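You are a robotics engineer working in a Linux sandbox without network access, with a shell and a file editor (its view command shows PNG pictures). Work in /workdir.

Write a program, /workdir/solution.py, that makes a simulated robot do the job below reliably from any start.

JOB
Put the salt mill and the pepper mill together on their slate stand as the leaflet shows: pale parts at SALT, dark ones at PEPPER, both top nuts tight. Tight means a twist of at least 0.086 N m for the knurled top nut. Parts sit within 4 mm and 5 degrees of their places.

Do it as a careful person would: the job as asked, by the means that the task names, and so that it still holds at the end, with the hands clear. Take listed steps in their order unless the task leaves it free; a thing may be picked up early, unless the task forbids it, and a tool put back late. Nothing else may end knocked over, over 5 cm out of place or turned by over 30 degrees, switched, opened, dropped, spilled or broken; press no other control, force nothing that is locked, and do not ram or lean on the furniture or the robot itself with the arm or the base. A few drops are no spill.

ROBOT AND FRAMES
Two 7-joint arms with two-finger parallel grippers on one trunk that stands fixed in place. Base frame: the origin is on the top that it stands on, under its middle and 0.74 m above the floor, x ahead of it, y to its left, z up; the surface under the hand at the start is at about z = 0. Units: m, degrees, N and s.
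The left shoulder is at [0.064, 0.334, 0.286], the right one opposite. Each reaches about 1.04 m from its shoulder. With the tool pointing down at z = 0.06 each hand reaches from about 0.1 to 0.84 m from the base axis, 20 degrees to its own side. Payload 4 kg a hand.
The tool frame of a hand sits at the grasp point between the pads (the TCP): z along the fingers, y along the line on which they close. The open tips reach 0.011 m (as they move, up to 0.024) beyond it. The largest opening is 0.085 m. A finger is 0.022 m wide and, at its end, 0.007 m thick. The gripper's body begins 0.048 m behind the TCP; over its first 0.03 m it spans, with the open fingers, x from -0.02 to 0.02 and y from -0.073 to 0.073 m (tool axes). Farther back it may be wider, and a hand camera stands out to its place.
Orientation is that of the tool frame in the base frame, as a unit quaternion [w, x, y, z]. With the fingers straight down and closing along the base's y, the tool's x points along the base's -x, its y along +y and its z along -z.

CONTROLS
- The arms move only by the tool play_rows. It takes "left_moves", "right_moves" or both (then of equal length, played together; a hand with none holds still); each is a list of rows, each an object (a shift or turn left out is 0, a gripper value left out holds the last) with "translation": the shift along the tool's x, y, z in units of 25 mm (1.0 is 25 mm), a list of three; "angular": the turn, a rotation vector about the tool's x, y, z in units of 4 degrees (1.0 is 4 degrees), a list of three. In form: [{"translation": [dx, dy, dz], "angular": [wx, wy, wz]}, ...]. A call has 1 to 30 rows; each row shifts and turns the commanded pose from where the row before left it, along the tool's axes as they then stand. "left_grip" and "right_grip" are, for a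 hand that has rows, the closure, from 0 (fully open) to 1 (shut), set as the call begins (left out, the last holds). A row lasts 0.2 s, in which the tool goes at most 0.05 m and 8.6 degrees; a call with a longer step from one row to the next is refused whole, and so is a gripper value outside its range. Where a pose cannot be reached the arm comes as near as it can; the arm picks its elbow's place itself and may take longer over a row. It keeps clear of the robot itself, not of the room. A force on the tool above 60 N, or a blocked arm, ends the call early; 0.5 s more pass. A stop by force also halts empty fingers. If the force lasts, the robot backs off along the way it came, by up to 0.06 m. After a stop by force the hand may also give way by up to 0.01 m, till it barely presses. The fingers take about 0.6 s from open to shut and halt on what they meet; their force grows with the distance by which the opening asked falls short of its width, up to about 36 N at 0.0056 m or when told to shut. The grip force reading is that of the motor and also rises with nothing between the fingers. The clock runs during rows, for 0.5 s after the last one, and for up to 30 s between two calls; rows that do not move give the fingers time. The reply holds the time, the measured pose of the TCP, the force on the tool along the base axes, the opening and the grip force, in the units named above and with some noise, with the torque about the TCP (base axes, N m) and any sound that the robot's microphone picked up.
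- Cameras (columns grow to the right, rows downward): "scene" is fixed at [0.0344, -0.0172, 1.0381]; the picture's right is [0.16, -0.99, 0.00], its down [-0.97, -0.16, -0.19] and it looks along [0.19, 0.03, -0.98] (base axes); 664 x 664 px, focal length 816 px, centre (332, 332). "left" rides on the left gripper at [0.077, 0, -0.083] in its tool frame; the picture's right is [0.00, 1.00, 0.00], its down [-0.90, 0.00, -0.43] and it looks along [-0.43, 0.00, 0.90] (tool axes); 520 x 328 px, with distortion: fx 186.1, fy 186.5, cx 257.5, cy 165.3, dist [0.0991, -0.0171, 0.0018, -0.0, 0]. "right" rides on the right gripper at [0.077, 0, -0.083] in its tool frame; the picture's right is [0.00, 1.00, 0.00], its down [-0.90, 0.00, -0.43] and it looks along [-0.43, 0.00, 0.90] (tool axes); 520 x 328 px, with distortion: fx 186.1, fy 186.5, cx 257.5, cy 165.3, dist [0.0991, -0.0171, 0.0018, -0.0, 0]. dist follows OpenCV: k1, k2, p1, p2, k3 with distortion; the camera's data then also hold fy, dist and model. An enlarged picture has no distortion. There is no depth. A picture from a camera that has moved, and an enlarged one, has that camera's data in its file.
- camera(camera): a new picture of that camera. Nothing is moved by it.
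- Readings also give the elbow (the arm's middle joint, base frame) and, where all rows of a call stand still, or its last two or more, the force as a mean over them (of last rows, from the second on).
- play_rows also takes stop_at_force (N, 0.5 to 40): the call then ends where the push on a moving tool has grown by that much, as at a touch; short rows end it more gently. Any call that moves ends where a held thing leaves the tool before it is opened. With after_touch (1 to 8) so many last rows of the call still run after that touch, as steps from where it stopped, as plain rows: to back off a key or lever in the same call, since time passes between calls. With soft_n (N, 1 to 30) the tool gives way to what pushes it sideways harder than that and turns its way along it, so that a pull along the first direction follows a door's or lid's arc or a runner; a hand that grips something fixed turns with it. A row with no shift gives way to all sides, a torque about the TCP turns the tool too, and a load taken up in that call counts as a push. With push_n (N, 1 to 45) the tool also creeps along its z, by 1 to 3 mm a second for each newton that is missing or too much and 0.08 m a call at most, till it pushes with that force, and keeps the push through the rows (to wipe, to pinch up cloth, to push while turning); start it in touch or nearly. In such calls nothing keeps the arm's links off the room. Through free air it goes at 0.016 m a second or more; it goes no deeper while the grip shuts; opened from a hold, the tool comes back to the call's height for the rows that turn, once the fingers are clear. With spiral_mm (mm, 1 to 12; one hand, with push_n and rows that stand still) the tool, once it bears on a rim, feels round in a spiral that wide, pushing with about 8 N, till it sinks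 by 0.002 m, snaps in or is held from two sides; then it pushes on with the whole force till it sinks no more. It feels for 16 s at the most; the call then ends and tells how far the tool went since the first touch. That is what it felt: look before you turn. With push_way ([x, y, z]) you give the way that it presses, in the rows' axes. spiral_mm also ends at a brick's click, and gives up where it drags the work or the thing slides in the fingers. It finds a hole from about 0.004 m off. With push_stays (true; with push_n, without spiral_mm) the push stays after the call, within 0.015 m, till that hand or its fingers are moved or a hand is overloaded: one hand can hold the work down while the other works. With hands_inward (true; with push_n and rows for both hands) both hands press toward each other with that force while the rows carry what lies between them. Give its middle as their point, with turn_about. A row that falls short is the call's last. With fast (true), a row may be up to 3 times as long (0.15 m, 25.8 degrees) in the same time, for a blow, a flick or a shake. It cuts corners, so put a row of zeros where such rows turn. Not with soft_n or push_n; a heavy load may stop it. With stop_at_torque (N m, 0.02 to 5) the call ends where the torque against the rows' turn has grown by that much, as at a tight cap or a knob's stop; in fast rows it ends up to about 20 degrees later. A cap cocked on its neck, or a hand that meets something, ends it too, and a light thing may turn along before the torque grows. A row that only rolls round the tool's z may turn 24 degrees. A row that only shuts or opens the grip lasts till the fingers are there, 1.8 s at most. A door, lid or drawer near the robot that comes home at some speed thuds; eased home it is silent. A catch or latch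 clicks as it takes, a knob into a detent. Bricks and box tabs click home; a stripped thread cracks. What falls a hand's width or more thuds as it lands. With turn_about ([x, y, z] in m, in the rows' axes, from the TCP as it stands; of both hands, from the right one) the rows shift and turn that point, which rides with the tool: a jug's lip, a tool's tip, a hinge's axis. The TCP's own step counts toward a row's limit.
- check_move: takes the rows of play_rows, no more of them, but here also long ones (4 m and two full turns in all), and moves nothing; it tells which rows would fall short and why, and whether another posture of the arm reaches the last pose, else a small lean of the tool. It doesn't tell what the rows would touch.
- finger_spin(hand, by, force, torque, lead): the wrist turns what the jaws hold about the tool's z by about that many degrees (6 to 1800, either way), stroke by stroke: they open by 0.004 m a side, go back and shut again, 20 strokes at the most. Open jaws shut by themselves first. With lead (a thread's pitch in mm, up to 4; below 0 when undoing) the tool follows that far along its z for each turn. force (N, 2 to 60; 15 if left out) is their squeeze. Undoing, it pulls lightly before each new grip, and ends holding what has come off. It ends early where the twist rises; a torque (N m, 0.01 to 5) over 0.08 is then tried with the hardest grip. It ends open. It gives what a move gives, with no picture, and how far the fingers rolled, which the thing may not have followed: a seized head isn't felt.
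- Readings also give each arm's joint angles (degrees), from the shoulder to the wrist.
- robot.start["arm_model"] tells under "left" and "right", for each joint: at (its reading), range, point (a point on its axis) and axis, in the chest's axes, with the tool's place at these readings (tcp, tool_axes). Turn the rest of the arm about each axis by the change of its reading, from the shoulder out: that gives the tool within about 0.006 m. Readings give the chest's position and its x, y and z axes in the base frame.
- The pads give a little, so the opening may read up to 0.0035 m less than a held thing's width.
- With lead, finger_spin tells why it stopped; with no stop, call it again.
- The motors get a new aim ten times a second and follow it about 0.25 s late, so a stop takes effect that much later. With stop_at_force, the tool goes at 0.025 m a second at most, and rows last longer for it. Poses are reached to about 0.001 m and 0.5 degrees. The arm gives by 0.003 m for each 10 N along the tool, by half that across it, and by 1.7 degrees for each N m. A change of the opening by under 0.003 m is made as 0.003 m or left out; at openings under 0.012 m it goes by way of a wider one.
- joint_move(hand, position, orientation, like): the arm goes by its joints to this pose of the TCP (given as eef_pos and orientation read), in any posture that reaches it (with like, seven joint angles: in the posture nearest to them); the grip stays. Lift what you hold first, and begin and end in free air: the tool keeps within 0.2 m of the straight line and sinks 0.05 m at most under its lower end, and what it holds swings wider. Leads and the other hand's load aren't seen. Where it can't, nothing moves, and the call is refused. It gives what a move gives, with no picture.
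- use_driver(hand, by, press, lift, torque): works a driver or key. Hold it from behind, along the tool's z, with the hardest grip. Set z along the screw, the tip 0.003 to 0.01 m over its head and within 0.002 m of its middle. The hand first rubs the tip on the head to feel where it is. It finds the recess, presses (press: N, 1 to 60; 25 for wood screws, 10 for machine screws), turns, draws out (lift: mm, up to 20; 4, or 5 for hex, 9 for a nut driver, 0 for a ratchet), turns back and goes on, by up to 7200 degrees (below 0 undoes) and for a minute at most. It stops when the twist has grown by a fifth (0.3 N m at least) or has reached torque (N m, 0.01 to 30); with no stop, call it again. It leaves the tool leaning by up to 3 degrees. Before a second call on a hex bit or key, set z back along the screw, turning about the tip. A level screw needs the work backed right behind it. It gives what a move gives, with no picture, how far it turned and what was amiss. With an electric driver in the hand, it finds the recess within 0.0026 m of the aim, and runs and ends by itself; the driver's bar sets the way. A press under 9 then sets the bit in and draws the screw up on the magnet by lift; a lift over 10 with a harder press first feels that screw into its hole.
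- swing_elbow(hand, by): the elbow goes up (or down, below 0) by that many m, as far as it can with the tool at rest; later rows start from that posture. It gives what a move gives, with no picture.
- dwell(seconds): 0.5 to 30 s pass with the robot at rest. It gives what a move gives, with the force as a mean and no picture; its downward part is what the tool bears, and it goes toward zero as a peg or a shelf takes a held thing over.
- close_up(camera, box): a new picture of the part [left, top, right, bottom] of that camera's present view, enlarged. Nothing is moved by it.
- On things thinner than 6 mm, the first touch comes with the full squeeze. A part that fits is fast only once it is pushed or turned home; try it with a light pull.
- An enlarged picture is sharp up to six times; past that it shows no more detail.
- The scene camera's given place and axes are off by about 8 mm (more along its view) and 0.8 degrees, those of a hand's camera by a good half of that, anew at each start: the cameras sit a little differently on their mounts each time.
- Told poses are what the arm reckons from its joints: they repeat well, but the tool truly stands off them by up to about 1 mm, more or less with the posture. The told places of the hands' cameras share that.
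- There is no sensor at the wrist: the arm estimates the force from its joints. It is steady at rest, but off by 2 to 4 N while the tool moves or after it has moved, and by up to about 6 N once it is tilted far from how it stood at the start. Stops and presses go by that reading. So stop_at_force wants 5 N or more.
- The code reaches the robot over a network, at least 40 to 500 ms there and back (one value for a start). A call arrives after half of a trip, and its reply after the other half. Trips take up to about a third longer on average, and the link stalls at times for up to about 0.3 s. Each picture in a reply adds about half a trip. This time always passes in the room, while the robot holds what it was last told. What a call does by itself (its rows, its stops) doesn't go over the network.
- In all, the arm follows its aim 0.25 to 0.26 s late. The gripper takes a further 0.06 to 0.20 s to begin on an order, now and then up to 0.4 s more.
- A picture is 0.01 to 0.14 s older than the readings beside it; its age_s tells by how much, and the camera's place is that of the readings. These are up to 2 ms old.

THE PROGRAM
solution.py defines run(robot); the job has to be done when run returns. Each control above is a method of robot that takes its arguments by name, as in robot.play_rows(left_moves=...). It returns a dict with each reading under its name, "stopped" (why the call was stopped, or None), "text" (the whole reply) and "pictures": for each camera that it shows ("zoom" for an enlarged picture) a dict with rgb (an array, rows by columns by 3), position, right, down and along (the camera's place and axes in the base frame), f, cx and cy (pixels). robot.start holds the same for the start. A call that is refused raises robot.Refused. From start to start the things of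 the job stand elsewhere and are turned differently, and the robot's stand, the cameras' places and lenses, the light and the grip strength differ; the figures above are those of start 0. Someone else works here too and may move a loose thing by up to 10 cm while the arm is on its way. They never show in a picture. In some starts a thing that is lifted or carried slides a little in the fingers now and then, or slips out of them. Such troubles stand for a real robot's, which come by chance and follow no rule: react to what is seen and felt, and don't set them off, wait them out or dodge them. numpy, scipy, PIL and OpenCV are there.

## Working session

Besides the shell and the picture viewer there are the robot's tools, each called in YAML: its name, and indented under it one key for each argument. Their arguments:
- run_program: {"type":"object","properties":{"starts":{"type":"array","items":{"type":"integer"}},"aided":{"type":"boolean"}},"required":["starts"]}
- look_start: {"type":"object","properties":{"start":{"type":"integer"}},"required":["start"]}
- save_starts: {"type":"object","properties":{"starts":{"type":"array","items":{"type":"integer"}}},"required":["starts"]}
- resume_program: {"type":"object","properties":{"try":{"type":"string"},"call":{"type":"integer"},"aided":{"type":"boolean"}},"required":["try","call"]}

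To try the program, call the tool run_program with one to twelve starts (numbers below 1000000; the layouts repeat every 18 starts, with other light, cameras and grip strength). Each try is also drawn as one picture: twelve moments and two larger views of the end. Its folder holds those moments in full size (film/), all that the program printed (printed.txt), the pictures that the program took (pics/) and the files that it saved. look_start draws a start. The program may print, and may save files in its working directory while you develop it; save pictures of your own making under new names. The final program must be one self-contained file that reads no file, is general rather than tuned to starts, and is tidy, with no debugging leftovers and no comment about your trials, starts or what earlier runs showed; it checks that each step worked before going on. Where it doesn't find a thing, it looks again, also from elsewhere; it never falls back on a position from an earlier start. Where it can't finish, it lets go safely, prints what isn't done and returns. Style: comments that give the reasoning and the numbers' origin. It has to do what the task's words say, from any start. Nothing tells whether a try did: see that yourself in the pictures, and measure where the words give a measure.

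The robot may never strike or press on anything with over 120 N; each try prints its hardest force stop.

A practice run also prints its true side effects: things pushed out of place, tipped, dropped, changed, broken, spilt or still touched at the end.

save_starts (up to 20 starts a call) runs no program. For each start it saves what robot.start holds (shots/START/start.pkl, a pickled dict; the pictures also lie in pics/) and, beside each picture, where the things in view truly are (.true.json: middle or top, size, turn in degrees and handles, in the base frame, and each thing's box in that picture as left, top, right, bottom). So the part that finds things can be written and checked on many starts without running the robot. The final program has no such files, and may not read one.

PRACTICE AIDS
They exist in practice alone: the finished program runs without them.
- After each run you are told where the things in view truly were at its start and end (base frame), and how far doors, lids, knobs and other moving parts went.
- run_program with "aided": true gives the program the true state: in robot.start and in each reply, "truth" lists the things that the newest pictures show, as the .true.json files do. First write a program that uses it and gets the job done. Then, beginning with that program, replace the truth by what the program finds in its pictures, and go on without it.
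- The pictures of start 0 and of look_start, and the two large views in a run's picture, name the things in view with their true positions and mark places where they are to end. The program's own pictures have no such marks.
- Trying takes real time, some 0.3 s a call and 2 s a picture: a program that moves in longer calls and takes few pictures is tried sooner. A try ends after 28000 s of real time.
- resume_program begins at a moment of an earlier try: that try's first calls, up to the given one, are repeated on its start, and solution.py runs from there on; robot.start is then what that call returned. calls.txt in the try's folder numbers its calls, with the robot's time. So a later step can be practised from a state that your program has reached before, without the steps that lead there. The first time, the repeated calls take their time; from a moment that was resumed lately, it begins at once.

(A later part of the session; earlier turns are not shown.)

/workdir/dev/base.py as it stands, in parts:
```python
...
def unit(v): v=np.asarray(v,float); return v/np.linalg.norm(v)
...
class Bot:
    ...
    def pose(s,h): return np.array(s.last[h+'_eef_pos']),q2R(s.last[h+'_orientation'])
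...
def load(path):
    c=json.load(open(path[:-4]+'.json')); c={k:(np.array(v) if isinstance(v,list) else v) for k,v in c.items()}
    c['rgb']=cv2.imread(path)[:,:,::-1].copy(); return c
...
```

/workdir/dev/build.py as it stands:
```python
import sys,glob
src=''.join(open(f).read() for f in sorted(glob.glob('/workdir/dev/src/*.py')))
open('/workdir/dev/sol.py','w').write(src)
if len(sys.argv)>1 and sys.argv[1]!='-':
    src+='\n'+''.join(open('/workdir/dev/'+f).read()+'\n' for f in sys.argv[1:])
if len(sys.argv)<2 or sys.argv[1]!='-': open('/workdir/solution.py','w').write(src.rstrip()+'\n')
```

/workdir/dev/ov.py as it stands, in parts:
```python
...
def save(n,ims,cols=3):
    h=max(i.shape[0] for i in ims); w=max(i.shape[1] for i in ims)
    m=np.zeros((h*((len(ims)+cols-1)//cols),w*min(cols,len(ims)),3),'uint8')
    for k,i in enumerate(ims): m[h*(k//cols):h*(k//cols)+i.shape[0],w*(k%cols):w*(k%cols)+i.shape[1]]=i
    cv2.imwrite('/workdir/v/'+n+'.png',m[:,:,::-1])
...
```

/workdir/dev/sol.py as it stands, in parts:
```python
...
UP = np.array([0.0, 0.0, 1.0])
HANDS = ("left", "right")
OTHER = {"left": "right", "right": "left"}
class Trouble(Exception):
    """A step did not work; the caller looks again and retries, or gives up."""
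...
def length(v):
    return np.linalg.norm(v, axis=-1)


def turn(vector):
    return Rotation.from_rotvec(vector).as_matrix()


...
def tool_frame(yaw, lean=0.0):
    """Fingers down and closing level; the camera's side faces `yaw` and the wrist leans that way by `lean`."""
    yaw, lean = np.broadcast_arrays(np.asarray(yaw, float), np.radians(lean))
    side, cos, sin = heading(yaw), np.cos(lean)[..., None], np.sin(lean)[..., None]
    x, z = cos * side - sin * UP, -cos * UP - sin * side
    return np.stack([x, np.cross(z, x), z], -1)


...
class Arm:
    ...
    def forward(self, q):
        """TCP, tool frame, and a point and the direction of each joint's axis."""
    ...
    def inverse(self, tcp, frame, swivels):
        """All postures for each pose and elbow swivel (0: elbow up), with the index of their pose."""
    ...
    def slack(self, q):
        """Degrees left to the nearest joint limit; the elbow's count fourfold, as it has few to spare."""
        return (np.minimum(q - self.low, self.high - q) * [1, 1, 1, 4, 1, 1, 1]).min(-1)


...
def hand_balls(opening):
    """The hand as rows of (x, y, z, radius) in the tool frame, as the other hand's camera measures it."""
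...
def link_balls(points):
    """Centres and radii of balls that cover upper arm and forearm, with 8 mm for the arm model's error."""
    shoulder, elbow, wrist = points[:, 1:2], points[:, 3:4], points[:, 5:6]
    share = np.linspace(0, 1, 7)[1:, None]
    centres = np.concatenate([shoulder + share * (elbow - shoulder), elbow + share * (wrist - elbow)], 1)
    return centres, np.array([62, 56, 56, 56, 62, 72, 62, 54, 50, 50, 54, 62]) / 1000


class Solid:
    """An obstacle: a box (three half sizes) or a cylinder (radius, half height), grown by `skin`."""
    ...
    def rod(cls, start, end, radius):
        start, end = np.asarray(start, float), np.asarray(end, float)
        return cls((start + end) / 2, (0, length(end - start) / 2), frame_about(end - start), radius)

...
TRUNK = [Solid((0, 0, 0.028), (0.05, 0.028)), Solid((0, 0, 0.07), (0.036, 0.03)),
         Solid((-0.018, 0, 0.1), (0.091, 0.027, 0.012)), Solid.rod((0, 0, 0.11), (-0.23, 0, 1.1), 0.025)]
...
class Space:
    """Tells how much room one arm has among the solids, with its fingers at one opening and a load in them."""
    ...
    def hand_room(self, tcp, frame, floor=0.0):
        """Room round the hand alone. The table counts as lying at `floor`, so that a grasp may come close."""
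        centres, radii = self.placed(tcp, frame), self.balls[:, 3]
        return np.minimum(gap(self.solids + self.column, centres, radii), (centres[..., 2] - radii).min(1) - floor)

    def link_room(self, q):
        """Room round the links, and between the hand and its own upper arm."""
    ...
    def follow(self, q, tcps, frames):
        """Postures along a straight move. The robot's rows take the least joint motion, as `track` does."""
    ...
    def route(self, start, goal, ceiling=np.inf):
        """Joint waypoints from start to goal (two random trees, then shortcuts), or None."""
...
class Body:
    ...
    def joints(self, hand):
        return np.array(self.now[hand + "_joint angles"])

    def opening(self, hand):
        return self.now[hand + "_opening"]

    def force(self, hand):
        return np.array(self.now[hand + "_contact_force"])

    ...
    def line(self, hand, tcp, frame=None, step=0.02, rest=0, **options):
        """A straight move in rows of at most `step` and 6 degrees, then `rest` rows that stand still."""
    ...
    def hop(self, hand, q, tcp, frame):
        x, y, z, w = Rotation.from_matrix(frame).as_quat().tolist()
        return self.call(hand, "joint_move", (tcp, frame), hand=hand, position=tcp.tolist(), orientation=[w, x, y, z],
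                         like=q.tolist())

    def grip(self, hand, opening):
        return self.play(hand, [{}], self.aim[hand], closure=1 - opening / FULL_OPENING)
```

View /workdir/v/a.png

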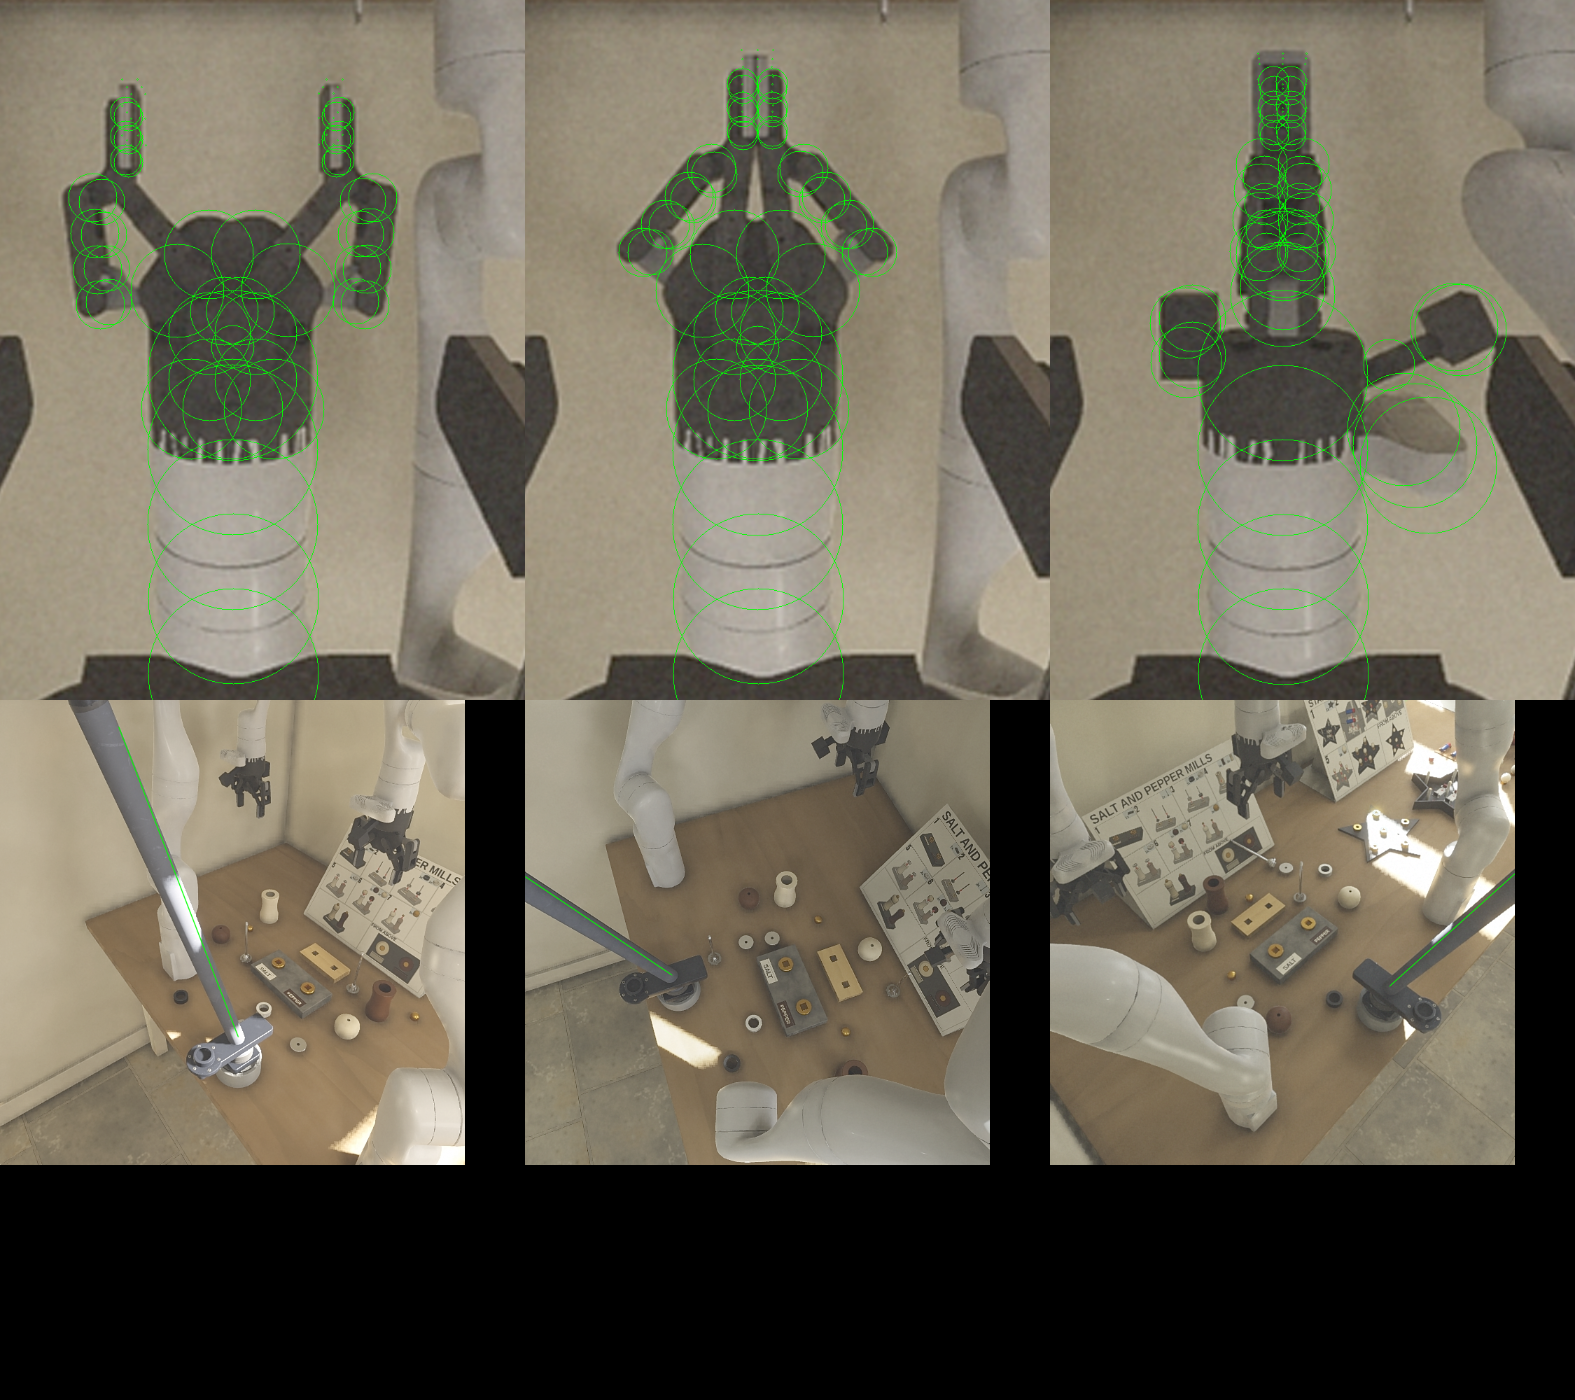

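```bash
cd /workdir/dev; cat > t2.py <<'E'
import sys,pickle; sys.path.insert(0,'/workdir/dev')
from base import project as proj0
CAMP=np.array([0.077,0,-0.083]); CAMA=unit([-0.4305,0,0.9026])
class P(Body):
    def truth(s):
        s.things={(t['name'],round(t['centre'][0],2)):t for t in s.robot.start['truth']}
    def solids(s,hand,skip=None):
        out=list(TRUNK)+[Solid((0.2,0.46+0.1,0.5),(1,0.1,1))]
        for t in s.things.values():
            c=np.array(t['centre']); z=np.array(t['size'])
            if skip is not None and length(c[:2]-skip)<0.01: continue
            if t['name']=='leaflet':
                R=turn([0,0,np.radians(t['yaw']+90)])@turn([0,np.radians(20),0])
                out.append(Solid(c+[-0.048,0,0]+R[:,0]*0.05,(0.05,1,0.142),R))
            else: out.append(Solid(c,z/2,turn([0,0,np.radians(t['yaw'])])))
        o=OTHER[hand]; A=s.arms[o]; p,R,pts,_=A.forward(s.joints(o))
        c,r=link_balls(pts); out+=[Solid(a,(0,0),skin=b) for a,b in zip(c[0],r)]
        out+=[Solid.rod(A.shoulder*[1,1,0],A.shoulder,0.055),Solid(A.shoulder,(0,0),skin=0.065)]
        B=hand_balls(s.opening(o)); p,R=s.pose(o)
        out+=[Solid(p+R@b[:3],(0,0),skin=b[3]+0.005) for b in B if b[3]>0.006]
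        return out
    def goto(s,hand,tcps,frames,skip=None,down=0,load=()):
        tcps=np.array(tcps,float).reshape(-1,3); frames=np.array(frames).reshape(-1,3,3)
        A=s.arms[hand]; S=Space(A,s.solids(hand,skip),s.opening(hand),load)
        ok=np.flatnonzero(S.hand_room(tcps,frames)>0.008)
        if down: ok=ok[S.hand_room(tcps[ok]-down*UP,frames[ok],-0.01)>0.004]
        q,i=A.inverse(tcps[ok],frames[ok],np.arange(-60,61,15)); i=ok[i]
        k=(S.link_room(q)>0.01)&(A.slack(q)>10); q,i=q[k],i[k]
        if down:
            _,f=S.follow(q,[tcps[i]-down*UP*x for x in(.25,.5,.75,1)],[frames[i]]*4); q,i=q[f],i[f]
        q0=s.joints(hand); d=np.abs(q-q0)
        for k in np.argsort(d.max(1)+d.sum(1)/4+2*np.maximum(0,30-A.slack(q)))[:4]:
            path=S.route(q0,q[k])
            if path is None: continue
            for w in path:
                n=int(np.abs(w-q0).max()//45+1)
                for j in range(1,n+1):
                    qq=q0+(w-q0)*j/n; p,R,_,_=A.forward(qq)
                    if w is path[-1] and j==n: p,R=tcps[i[k]][None],frames[i[k]][None]
                    st=s.hop(hand,qq,p[0],R[0])
                    if st or np.abs(s.joints(hand)-qq).max()>8: print('hop',st,(s.joints(hand)-qq).round(),qq.round())
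                q0=w
            print('goto',hand,len(path),tcps[i[k]].round(3),q[k].round(),'err',((s.pose(hand)[0]-tcps[i[k]])*1e3).round(1),s.now['clock'])
            return i[k]
        print('NO WAY',hand,tcps[0],len(ok),len(q)); raise Trouble('no way')
    def view(s,hand,target,dist,yaws,lean,off=0):
        R=tool_frame(np.array(yaws,float),lean); a=R@(turn([0,np.radians(off),0])@CAMA)
        return s.goto(hand,target-a*dist-R@CAMP,R)
    def shot(s,hand,P,half,name):
        p,R=s.pose(hand); d=R.T@(P-p)-CAMP; z=d@CAMA; x=d[1]/z; y=d@[-0.9026,0,-0.4305]/z; r2=x*x+y*y; g=1+r2*(0.0991-0.0171*r2)
        u=(257.5+186.1*x*g,165.3+186.5*y*g); h=186*half/z
        c=s.robot.close_up(camera=hand,box=[u[0]-h*1.585,u[1]-h,u[0]+h*1.585,u[1]+h])['pictures']['zoom']
        s.shots.append((name,hand,c,s.now)); return c
def run(robot):
    s=P(robot); s.truth(); s.shots=[]
    T=lambda n:[np.array(t['centre']) for t in s.things.values() if n in t['name']]
    st=T('slate')[0]+[0.012,0,0.018]
    park={'left':[0.42,0.32,0.36],'right':[0.35,-0.42,0.36]}
    def rest(h): s.goto(h,[park[h]]*12,tool_frame(np.arange(0,360,30.)))
    try:
        for h in HANDS:
            rest(OTHER[h]); rest(h)
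            for yaw,lean,d in [(180,0,.25),(135,-10,.2),(90,0,.3),(45,-25,.22),(0,-25,.25),(-45,0,.22),(-90,-10,.2),(-135,10,.3)]:
                try: s.view(h,st,d,[yaw],lean,8)
                except Trouble: continue
                s.shot(h,st,0.075,'stand')
        rest('right')
        h,v='left','right'; S=np.array([0.3,0.06,0.3])
        for name,z,hh in [('nut',0.0255,0.0085),('salt grinding',0.0245,0.007),('salt mill head',0.026,0.02),('salt mill barrel',0.09,0.045),('plate',0.0245,0.006)]:
          try:
            c=max(T(name),key=lambda c:c[0]+c[1]); c[2]=z
            s.grip(h,0.085)
            s.goto(h,[c+0.08*UP]*12,tool_frame(np.arange(0,360,30.)),c[:2],0.08)
            s.shot(h,c*[1,1,0]+hh*UP,0.02+hh,name+' top')
            print(s.line(h,c,step=0.01,rest=2)); s.grip(h,0); print(name,s.opening(h),s.force(h))
            R0=s.aim[h][1]
            print(s.line(h,c+0.08*UP))
            L=[(0,0,z-hh,hh+0.01)]
            s.goto(h,[S],[tool_frame(90)],c[:2],load=L)
            C=S-(z-hh)*UP
            s.view(v,C,0.2,[-90],64.5); s.shot(v,C,0.018+hh*.9,name+' side')
            s.goto(h,[S],[tool_frame(90,50)],c[:2],load=L); C=S+(z-hh)*tool_frame(90,50)[:,2]
            s.shot(v,C,0.018+hh*.9,name+' under')
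            s.goto(h,[S],[tool_frame(90,80)],c[:2],load=L); C=S+(z-hh)*tool_frame(90,80)[:,2]
            s.shot(v,C,0.018+hh*.9,name+' under2')
            s.view(v,S+[0,-0.2,0.05],0.2,[-90],50)
            s.goto(h,[c+0.08*UP],[R0],c[:2],0.08,load=L)
            print(s.line(h,c,step=0.01,rest=2)); s.grip(h,0.085); s.line(h,c+0.08*UP)
          except Trouble as e: print(name,e)
    finally:
        pickle.dump(s.shots,open('shots.pkl','wb'))
E
python3 build.py t2.py
```

```text
(no output)
```

run_program:
  starts: [1]
  aided: true

```text
start 1: the program crashed; ended at 170 s after 75 calls; force stops 0; side effects: none; picture: runs/007_start1/film.png
truly, at the start (base frame, m): mill spindle middle [0.48, 0.162, 0.069], turned 157.0 degrees; salt grinding ring middle [0.093, -0.034, 0.007], turned 49.0 degrees; salt mill barrel middle [0.37, 0.295, 0.046], turned -96.0 degrees; drive plate middle [0.416, 0.121, 0.006], turned -145.0 degrees; salt mill head middle [0.459, -0.214, 0.02], turned 160.0 degrees; mill spindle middle [0.203, 0.267, 0.069], turned 178.0 degrees; pepper grinding ring middle [0.107, 0.044, 0.007], turned 44.0 degrees; pepper mill barrel middle [0.271, -0.206, 0.046], turned 155.0 degrees; drive plate middle [0.094, -0.17, 0.006], turned -79.0 degrees; pepper mill head middle [0.311, 0.192, 0.02], turned 79.0 degrees; knurled top nut middle [0.119, 0.119, 0.009], turned -137.0 degrees; knurled top nut middle [0.384, -0.084, 0.009], turned 176.0 degrees; spindle block middle [0.373, 0.01, 0.009], turned -90.0 degrees; slate mill stand middle [0.248, 0.01, 0.018], turned -90.0 degrees; leaflet middle [0.626, -0.041, 0.133], turned -90.0 degrees
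truly, at the end (base frame, m): mill spindle middle [0.48, 0.162, 0.069], turned 157.0 degrees; salt grinding ring middle [0.093, -0.034, 0.007], turned 49.0 degrees; salt mill barrel middle [0.37, 0.295, 0.046], turned -96.0 degrees; drive plate middle [0.422, 0.131, 0.006], turned -146.0 degrees; salt mill head middle [0.459, -0.214, 0.02], turned 160.0 degrees; mill spindle middle [0.203, 0.267, 0.069], turned 178.0 degrees; pepper grinding ring middle [0.107, 0.044, 0.007], turned 44.0 degrees; pepper mill barrel middle [0.271, -0.206, 0.046], turned 155.0 degrees; drive plate middle [0.094, -0.17, 0.006], turned -79.0 degrees; pepper mill head middle [0.311, 0.192, 0.02], turned 79.0 degrees; knurled top nut middle [0.119, 0.119, 0.009], turned -137.0 degrees; knurled top nut middle [0.401, 0.106, 0.01], turned -150.0 degrees; slate mill stand middle [0.248, 0.01, 0.018], turned -90.0 degrees; spindle block middle [0.373, 0.01, 0.009], turned -90.0 degrees; leaflet middle [0.626, -0.041, 0.133], turned -90.0 degrees
.  57. 104.] err [ 0.1  0.1 -0.5] 87.3
goto right 1 [ 0.285 -0.015  0.139] [ 23.  27. -32. 112.   6.  43.  79.] err [-0.2 -0.   0.2] 90.5
goto right 1 [0.26  0.023 0.239] [60. 17.  0. 99. -0. 64. 30.] err [-0.4  0.2 -0. ] 96.0
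goto right 1 [ 0.215 -0.035  0.146] [  23.   17.  -59.  142. -103.  -28.   77.] err [-0. -0.  0.] 105.3
goto right 1 [0.193 0.01  0.176] [  59.   22.  -39.  119. -132.  -58.   52.] err [-0.3 -0.6  0.2] 108.7
goto right 1 [0.252 0.018 0.163] [  23.   34.  -57.  107. -147.  -58.   41.] err [ 0.2  0.4 -0.3] 112.2
goto right 1 [0.26  0.045 0.139] [  37.   42.  -47.   95. -147.  -69.   -4.] err [0.4 0.5 0. ] 116.3
goto right 1 [ 0.226 -0.024  0.234] [  -1.   24.  -85.  116. -144.  -58.  -56.] err [ 0.2 -0.3 -0.2] 121.8
goto right 1 [ 0.35 -0.42  0.36] [ -88.   28. -105.   96. -153.  -91.  -48.] err [-0.3 -0.4  0. ] 128.6
goto left 1 [ 0.384 -0.084  0.106] [ -95.  -61. -107.   85.  -59.   78.   82.] err [-0.5 -0.2 -0.3] 132.8
None
nut 0.02 [-0.6 -0.1 -1.1]
None
goto left 2 [0.3  0.06 0.3 ] [-77. -40. -78.  97. -39.  92. -90.] err [-0.2  0.3 -0.4] 153.5
goto right 1 [ 0.3   -0.032  0.317] [-57.  37. -89. 135. -57.  25. -62.] err [-0.4 -0.3 -0.2] 162.8
goto left 1 [0.3  0.06 0.3 ] [-99. -12. -93. 129. -65.  77. -51.] err [ 0.1 -0.2  0. ] 166.7
NO WAY left [0.3  0.06 0.3 ] 1 0
nut no way
Traceback (most recent call last):
  File "solution.py", line 443, in run
    s.goto(h,[c+0.08*UP]*12,tool_frame(np.arange(0,360,30.)),c[:2],0.08)
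    ~~~~~~^^^^^^^^^^^^^^^^^^^^^^^^^^^^^^^^^^^^^^^^^^^^^^^^^^^^^^^^^^^^^^
  File "solution.py", line 398, in goto
    k=(S.link_room(q)>0.01)&(A.slack(q)>10); q,i=q[k],i[k]
       ~~~~~~~~~~~^^^
  File "solution.py", line 243, in link_room
    room = np.minimum(gap(self.solids, centres, radii), (centres[..., 2] - radii).min(1))
                      ~~~^^^^^^^^^^^^^^^^^^^^^^^^^^^^^
  File "solution.py", line 215, in gap
    low, high = centres.min((0, 1)), centres.max((0, 1))
                ~~~~~~~~~~~^^^^^^^^
ValueError: zero-size array to reduction operation minimum which has no identity
```

```bash
cd /workdir/dev; python3 - <<'E'
s=open('src/30_space.py').read()
s=s.replace("low, high = centres.min((0, 1)), centres.max((0, 1))","low, high = centres.min((0, 1), initial=9), centres.max((0, 1), initial=-9)")
open('src/30_space.py','w').write(s)
s=open('t2.py').read()
a=s.index("            s.goto(h,[S],[tool_frame(90,80)]"); b=s.index("            s.view(v,S+[0,-0.2")
s=s[:a]+s[b:]
s=s.replace("tool_frame(90,50)","tool_frame(90,45)").replace("('salt grinding'","('pepper grinding'").replace("'salt mill head'","'pepper mill head'")
s=s.replace("except Trouble as e: print(name,e)","except Trouble as e: print(name,e); return")
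s=s.replace("print('goto',","if 0: print('goto',")
open('t2.py','w').write(s)
E
python3 build.py t2.py; grep -c hop ../runs/007_start1/printed.txt; grep hop ../runs/007_start1/printed.txt
```

```text
2
hop None [14. -0. 14.  0.  0.  0. -0.] [-17.  -1.   0.  98.  -0.  83. 137.]
hop None [14. -0. 14.  0.  1.  0. -0.] [-17.  -1.   0.  98.  -0.  83. 137.]
```

run_program:
  starts: [7]
  aided: true

```text
start 7: the program ran to its end; ended at 129 s after 72 calls; force stops 0; side effects: pm salt nut is still touched; picture: runs/008_start7/film.png
truly, at the start (base frame, m): mill spindle middle [0.203, -0.218, 0.069], turned 10.0 degrees; salt grinding ring middle [0.344, -0.156, 0.007], turned 31.0 degrees; salt mill barrel middle [0.258, 0.114, 0.046], turned -151.0 degrees; drive plate middle [0.434, 0.283, 0.006], turned -108.0 degrees; salt mill head middle [0.309, -0.25, 0.02], turned 81.0 degrees; mill spindle middle [0.114, -0.227, 0.069], turned 66.0 degrees; pepper grinding ring middle [0.353, 0.139, 0.007], turned -109.0 degrees; pepper mill barrel middle [0.436, -0.178, 0.046], turned 74.0 degrees; drive plate middle [0.129, -0.06, 0.006], turned 0.0 degrees; pepper mill head middle [0.193, 0.214, 0.02], turned -143.0 degrees; knurled top nut middle [0.36, 0.085, 0.009], turned 25.0 degrees; knurled top nut middle [0.41, -0.24, 0.009], turned 177.0 degrees; spindle block middle [0.373, -0.04, 0.009], turned -90.0 degrees; slate mill stand middle [0.248, -0.04, 0.018], turned -90.0 degrees; leaflet middle [0.615, 0.005, 0.133], turned -87.0 degrees
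truly, at the end (base frame, m): mill spindle middle [0.203, -0.218, 0.069], turned 10.0 degrees; salt grinding ring middle [0.344, -0.156, 0.007], turned 31.0 degrees; salt mill barrel middle [0.258, 0.114, 0.046], turned -151.0 degrees; drive plate middle [0.434, 0.283, 0.006], turned -108.0 degrees; salt mill head middle [0.309, -0.25, 0.02], turned 81.0 degrees; mill spindle middle [0.114, -0.227, 0.069], turned 66.0 degrees; pepper grinding ring middle [0.353, 0.139, 0.007], turned -109.0 degrees; pepper mill barrel middle [0.436, -0.178, 0.046], turned 74.0 degrees; drive plate middle [0.129, -0.06, 0.006], turned 0.0 degrees; pepper mill head middle [0.193, 0.214, 0.02], turned -143.0 degrees; knurled top nut middle [0.3, 0.047, 0.289], turned 177.0 degrees; knurled top nut middle [0.41, -0.24, 0.009], turned 177.0 degrees; slate mill stand middle [0.248, -0.04, 0.018], turned -90.0 degrees; spindle block middle [0.373, -0.04, 0.009], turned -90.0 degrees; leaflet middle [0.615, 0.005, 0.133], turned -87.0 degrees
hop None [12. -0. 12.  0.  0.  0. -0.] [-17.  -1.   0.  98.  -0.  83. 137.]
hop None [12. -0. 12.  0.  0.  0. -0.] [-17.  -1.   0.  98.  -0.  83. 137.]
NO WAY right [ 0.21514983 -0.08485017  0.14635225] 1 0
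None
nut 0.02 [-2.1  1.   1.2]
None
NO WAY left [0.36   0.085  0.1055] 0 0
nut no way
```

```bash
cd /workdir/dev; sed -i 's/L=\[(0,0,z-hh,hh+0.01)\]/L=[(0,0,z-hh,hh)]/' t2.py; python3 build.py t2.py
```

```text
(no output)
```

run_program:
  starts: [7]
  aided: true

```text
start 7: the program ran to its end; ended at 186 s after 99 calls; force stops 0; side effects: none; picture: runs/009_start7/film.png
truly, at the start (base frame, m): mill spindle middle [0.203, -0.218, 0.069], turned 10.0 degrees; salt grinding ring middle [0.344, -0.156, 0.007], turned 31.0 degrees; salt mill barrel middle [0.258, 0.114, 0.046], turned -151.0 degrees; drive plate middle [0.434, 0.283, 0.006], turned -108.0 degrees; salt mill head middle [0.309, -0.25, 0.02], turned 81.0 degrees; mill spindle middle [0.114, -0.227, 0.069], turned 66.0 degrees; pepper grinding ring middle [0.353, 0.139, 0.007], turned -109.0 degrees; pepper mill barrel middle [0.436, -0.178, 0.046], turned 74.0 degrees; drive plate middle [0.129, -0.06, 0.006], turned 0.0 degrees; pepper mill head middle [0.193, 0.214, 0.02], turned -143.0 degrees; knurled top nut middle [0.36, 0.085, 0.009], turned 25.0 degrees; knurled top nut middle [0.41, -0.24, 0.009], turned 177.0 degrees; spindle block middle [0.373, -0.04, 0.009], turned -90.0 degrees; slate mill stand middle [0.248, -0.04, 0.018], turned -90.0 degrees; leaflet middle [0.615, 0.005, 0.133], turned -87.0 degrees
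truly, at the end (base frame, m): mill spindle middle [0.203, -0.218, 0.069], turned 10.0 degrees; salt grinding ring middle [0.344, -0.156, 0.007], turned 31.0 degrees; salt mill barrel middle [0.258, 0.114, 0.046], turned -151.0 degrees; drive plate middle [0.434, 0.283, 0.006], turned -108.0 degrees; salt mill head middle [0.309, -0.25, 0.02], turned 81.0 degrees; mill spindle middle [0.114, -0.227, 0.069], turned 66.0 degrees; pepper grinding ring middle [0.354, 0.138, 0.007], turned -89.0 degrees; pepper mill barrel middle [0.436, -0.178, 0.046], turned 74.0 degrees; drive plate middle [0.129, -0.06, 0.006], turned 0.0 degrees; pepper mill head middle [0.193, 0.214, 0.02], turned -143.0 degrees; knurled top nut middle [0.36, 0.085, 0.009], turned 25.0 degrees; knurled top nut middle [0.41, -0.24, 0.009], turned 177.0 degrees; spindle block middle [0.373, -0.04, 0.009], turned -90.0 degrees; slate mill stand middle [0.248, -0.04, 0.018], turned -90.0 degrees; leaflet middle [0.615, 0.005, 0.133], turned -87.0 degrees
hop None [13. -0. 13.  0.  0. -0. -0.] [-17.  -1.   0.  98.  -0.  83. 137.]
hop None [14. -0. 13.  0.  0.  0. -0.] [-17.  -1.   0.  98.  -0.  83. 137.]
NO WAY right [ 0.21514983 -0.08485017  0.14635225] 1 0
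None
nut 0.02 [-0.7  1.4  2.1]
None
None
None
pepper grinding 0.036 [-1.5  1.5  1.4]
None
hop stopped (left hand): the held thing left the tool; the commanded pose is now the measured one [-13.  -2. -16.   5.   3. -11.  27.] [ 76.  27.  54. 115. -26.  53. -19.]
None
NO WAY left [0.193 0.214 0.106] 12 0
pepper mill head no way
```

```bash
cd /workdir/dev; python3 - <<'E'
from ov import *
S=pickle.load(open('../runs/009_start7/shots.pkl','rb'))
print([s[0] for s in S])
g=lambda c:(255*(c['rgb']/255.)**0.8).astype('uint8')
save('a',[g(S[i][2]) for i in [0,3,6]+list(range(15,len(S)))],3)
s=open('t2.py').read()
s=s.replace("('nut',0.0255,0.0085),('pepper grinding',0.0245,0.007),('pepper mill head'","('salt mill head'")
open('t2.py','w').write(s)
E
python3 build.py t2.py
```

```text
['stand', 'stand', 'stand', 'stand', 'stand', 'stand', 'stand', 'stand', 'stand', 'stand', 'stand', 'stand', 'stand', 'stand', 'stand', 'nut top', 'nut side', 'nut under', 'pepper grinding top', 'pepper grinding side', 'pepper grinding under']
```

View /workdir/v/a.png

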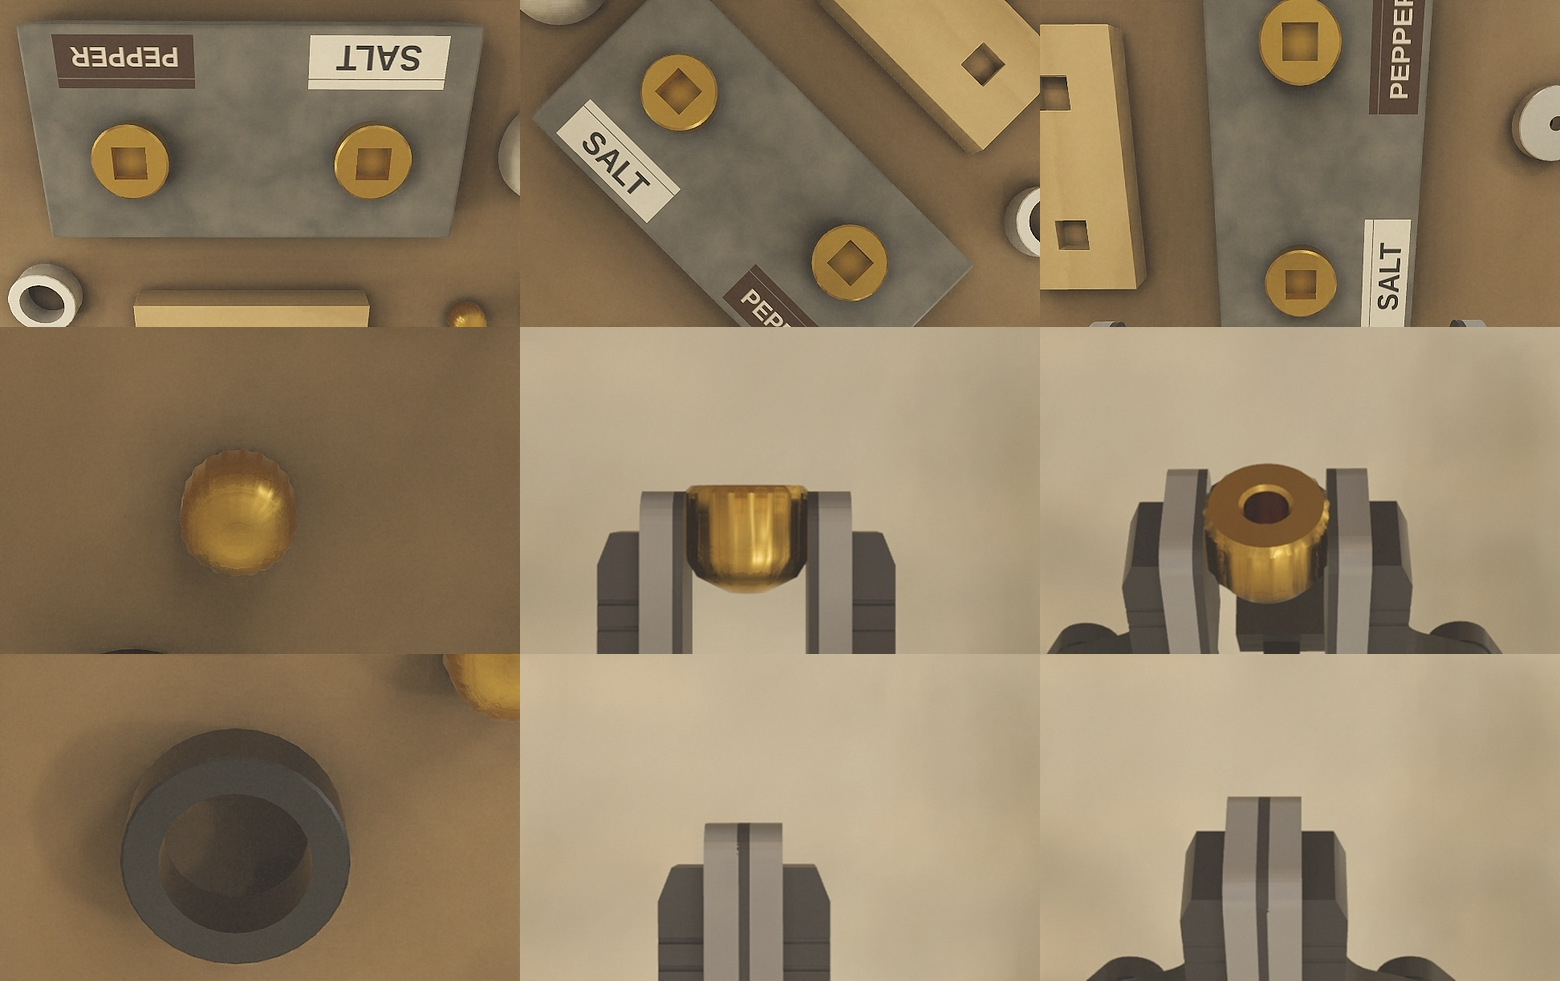

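run_program:
  starts: [12]
  aided: true

```text
start 12: the program ran to its end; ended at 160 s after 88 calls; force stops 0; side effects: pm salt barrel is still touched; picture: runs/010_start12/film.png
truly, at the start (base frame, m): mill spindle middle [0.103, 0.046, 0.069], turned 135.0 degrees; salt grinding ring middle [0.139, -0.136, 0.007], turned 71.0 degrees; salt mill barrel middle [0.328, 0.149, 0.046], turned 21.0 degrees; drive plate middle [0.189, 0.061, 0.006], turned 160.0 degrees; salt mill head middle [0.467, -0.063, 0.02], turned 80.0 degrees; mill spindle middle [0.473, -0.176, 0.069], turned 57.0 degrees; pepper grinding ring middle [0.064, -0.203, 0.007], turned 71.0 degrees; pepper mill barrel middle [0.289, -0.318, 0.046], turned 126.0 degrees; drive plate middle [0.254, 0.049, 0.006], turned 85.0 degrees; pepper mill head middle [0.237, 0.173, 0.02], turned 18.0 degrees; knurled top nut middle [0.383, 0.059, 0.009], turned -143.0 degrees; knurled top nut middle [0.328, -0.225, 0.009], turned -40.0 degrees; leaflet middle [0.624, -0.097, 0.133], turned -89.0 degrees; spindle block middle [0.373, -0.09, 0.009], turned -90.0 degrees; slate mill stand middle [0.248, -0.09, 0.018], turned -90.0 degrees
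truly, at the end (base frame, m): mill spindle middle [0.103, 0.046, 0.069], turned 135.0 degrees; salt grinding ring middle [0.139, -0.136, 0.007], turned 71.0 degrees; salt mill barrel middle [0.515, 0.006, 0.219], turned -23.0 degrees; drive plate middle [0.189, 0.061, 0.006], turned 160.0 degrees; salt mill head middle [0.467, -0.063, 0.02], turned 79.0 degrees; mill spindle middle [0.473, -0.176, 0.069], turned 57.0 degrees; pepper grinding ring middle [0.064, -0.203, 0.007], turned 71.0 degrees; pepper mill barrel middle [0.289, -0.318, 0.046], turned 126.0 degrees; drive plate middle [0.254, 0.049, 0.006], turned 85.0 degrees; pepper mill head middle [0.237, 0.173, 0.02], turned 18.0 degrees; knurled top nut middle [0.383, 0.059, 0.009], turned -143.0 degrees; knurled top nut middle [0.328, -0.225, 0.009], turned -40.0 degrees; leaflet middle [0.624, -0.097, 0.133], turned -89.0 degrees; spindle block middle [0.373, -0.09, 0.009], turned -90.0 degrees; slate mill stand middle [0.248, -0.09, 0.018], turned -90.0 degrees
NO WAY left [ 0.21514983 -0.13485017  0.14635225] 1 0
NO WAY right [ 0.21514983 -0.13485017  0.14635225] 1 0
None
salt mill head 0.0552 [-1.5  1.7  1.4]
None
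None
None
salt mill barrel 0.0508 [-1.3  1.2  1. ]
None
salt mill barrel joint_move was refused: it found no way there; nothing moved
```

```bash
cd /workdir/dev; python3 - <<'E'
from ov import *
S=pickle.load(open('../runs/010_start12/shots.pkl','rb'))
print([s[0] for s in S][14:])
g=lambda c:(255*(c['rgb']/255.)**0.8).astype('uint8')
save('a',[g(S[i][2]) for i in range(14,len(S))],2)
E
tail -8 ../runs/010_start12/calls.txt
```

```text
['salt mill head top', 'salt mill head side', 'salt mill head under', 'salt mill barrel top']
80 146.8 s play_rows
81 147.6 s play_rows
82 150.3 s joint_move
83 150.4 s close_up
84 153.0 s play_rows
85 154.9 s play_rows
86 156.2 s play_rows
87 159.4 s joint_move
```

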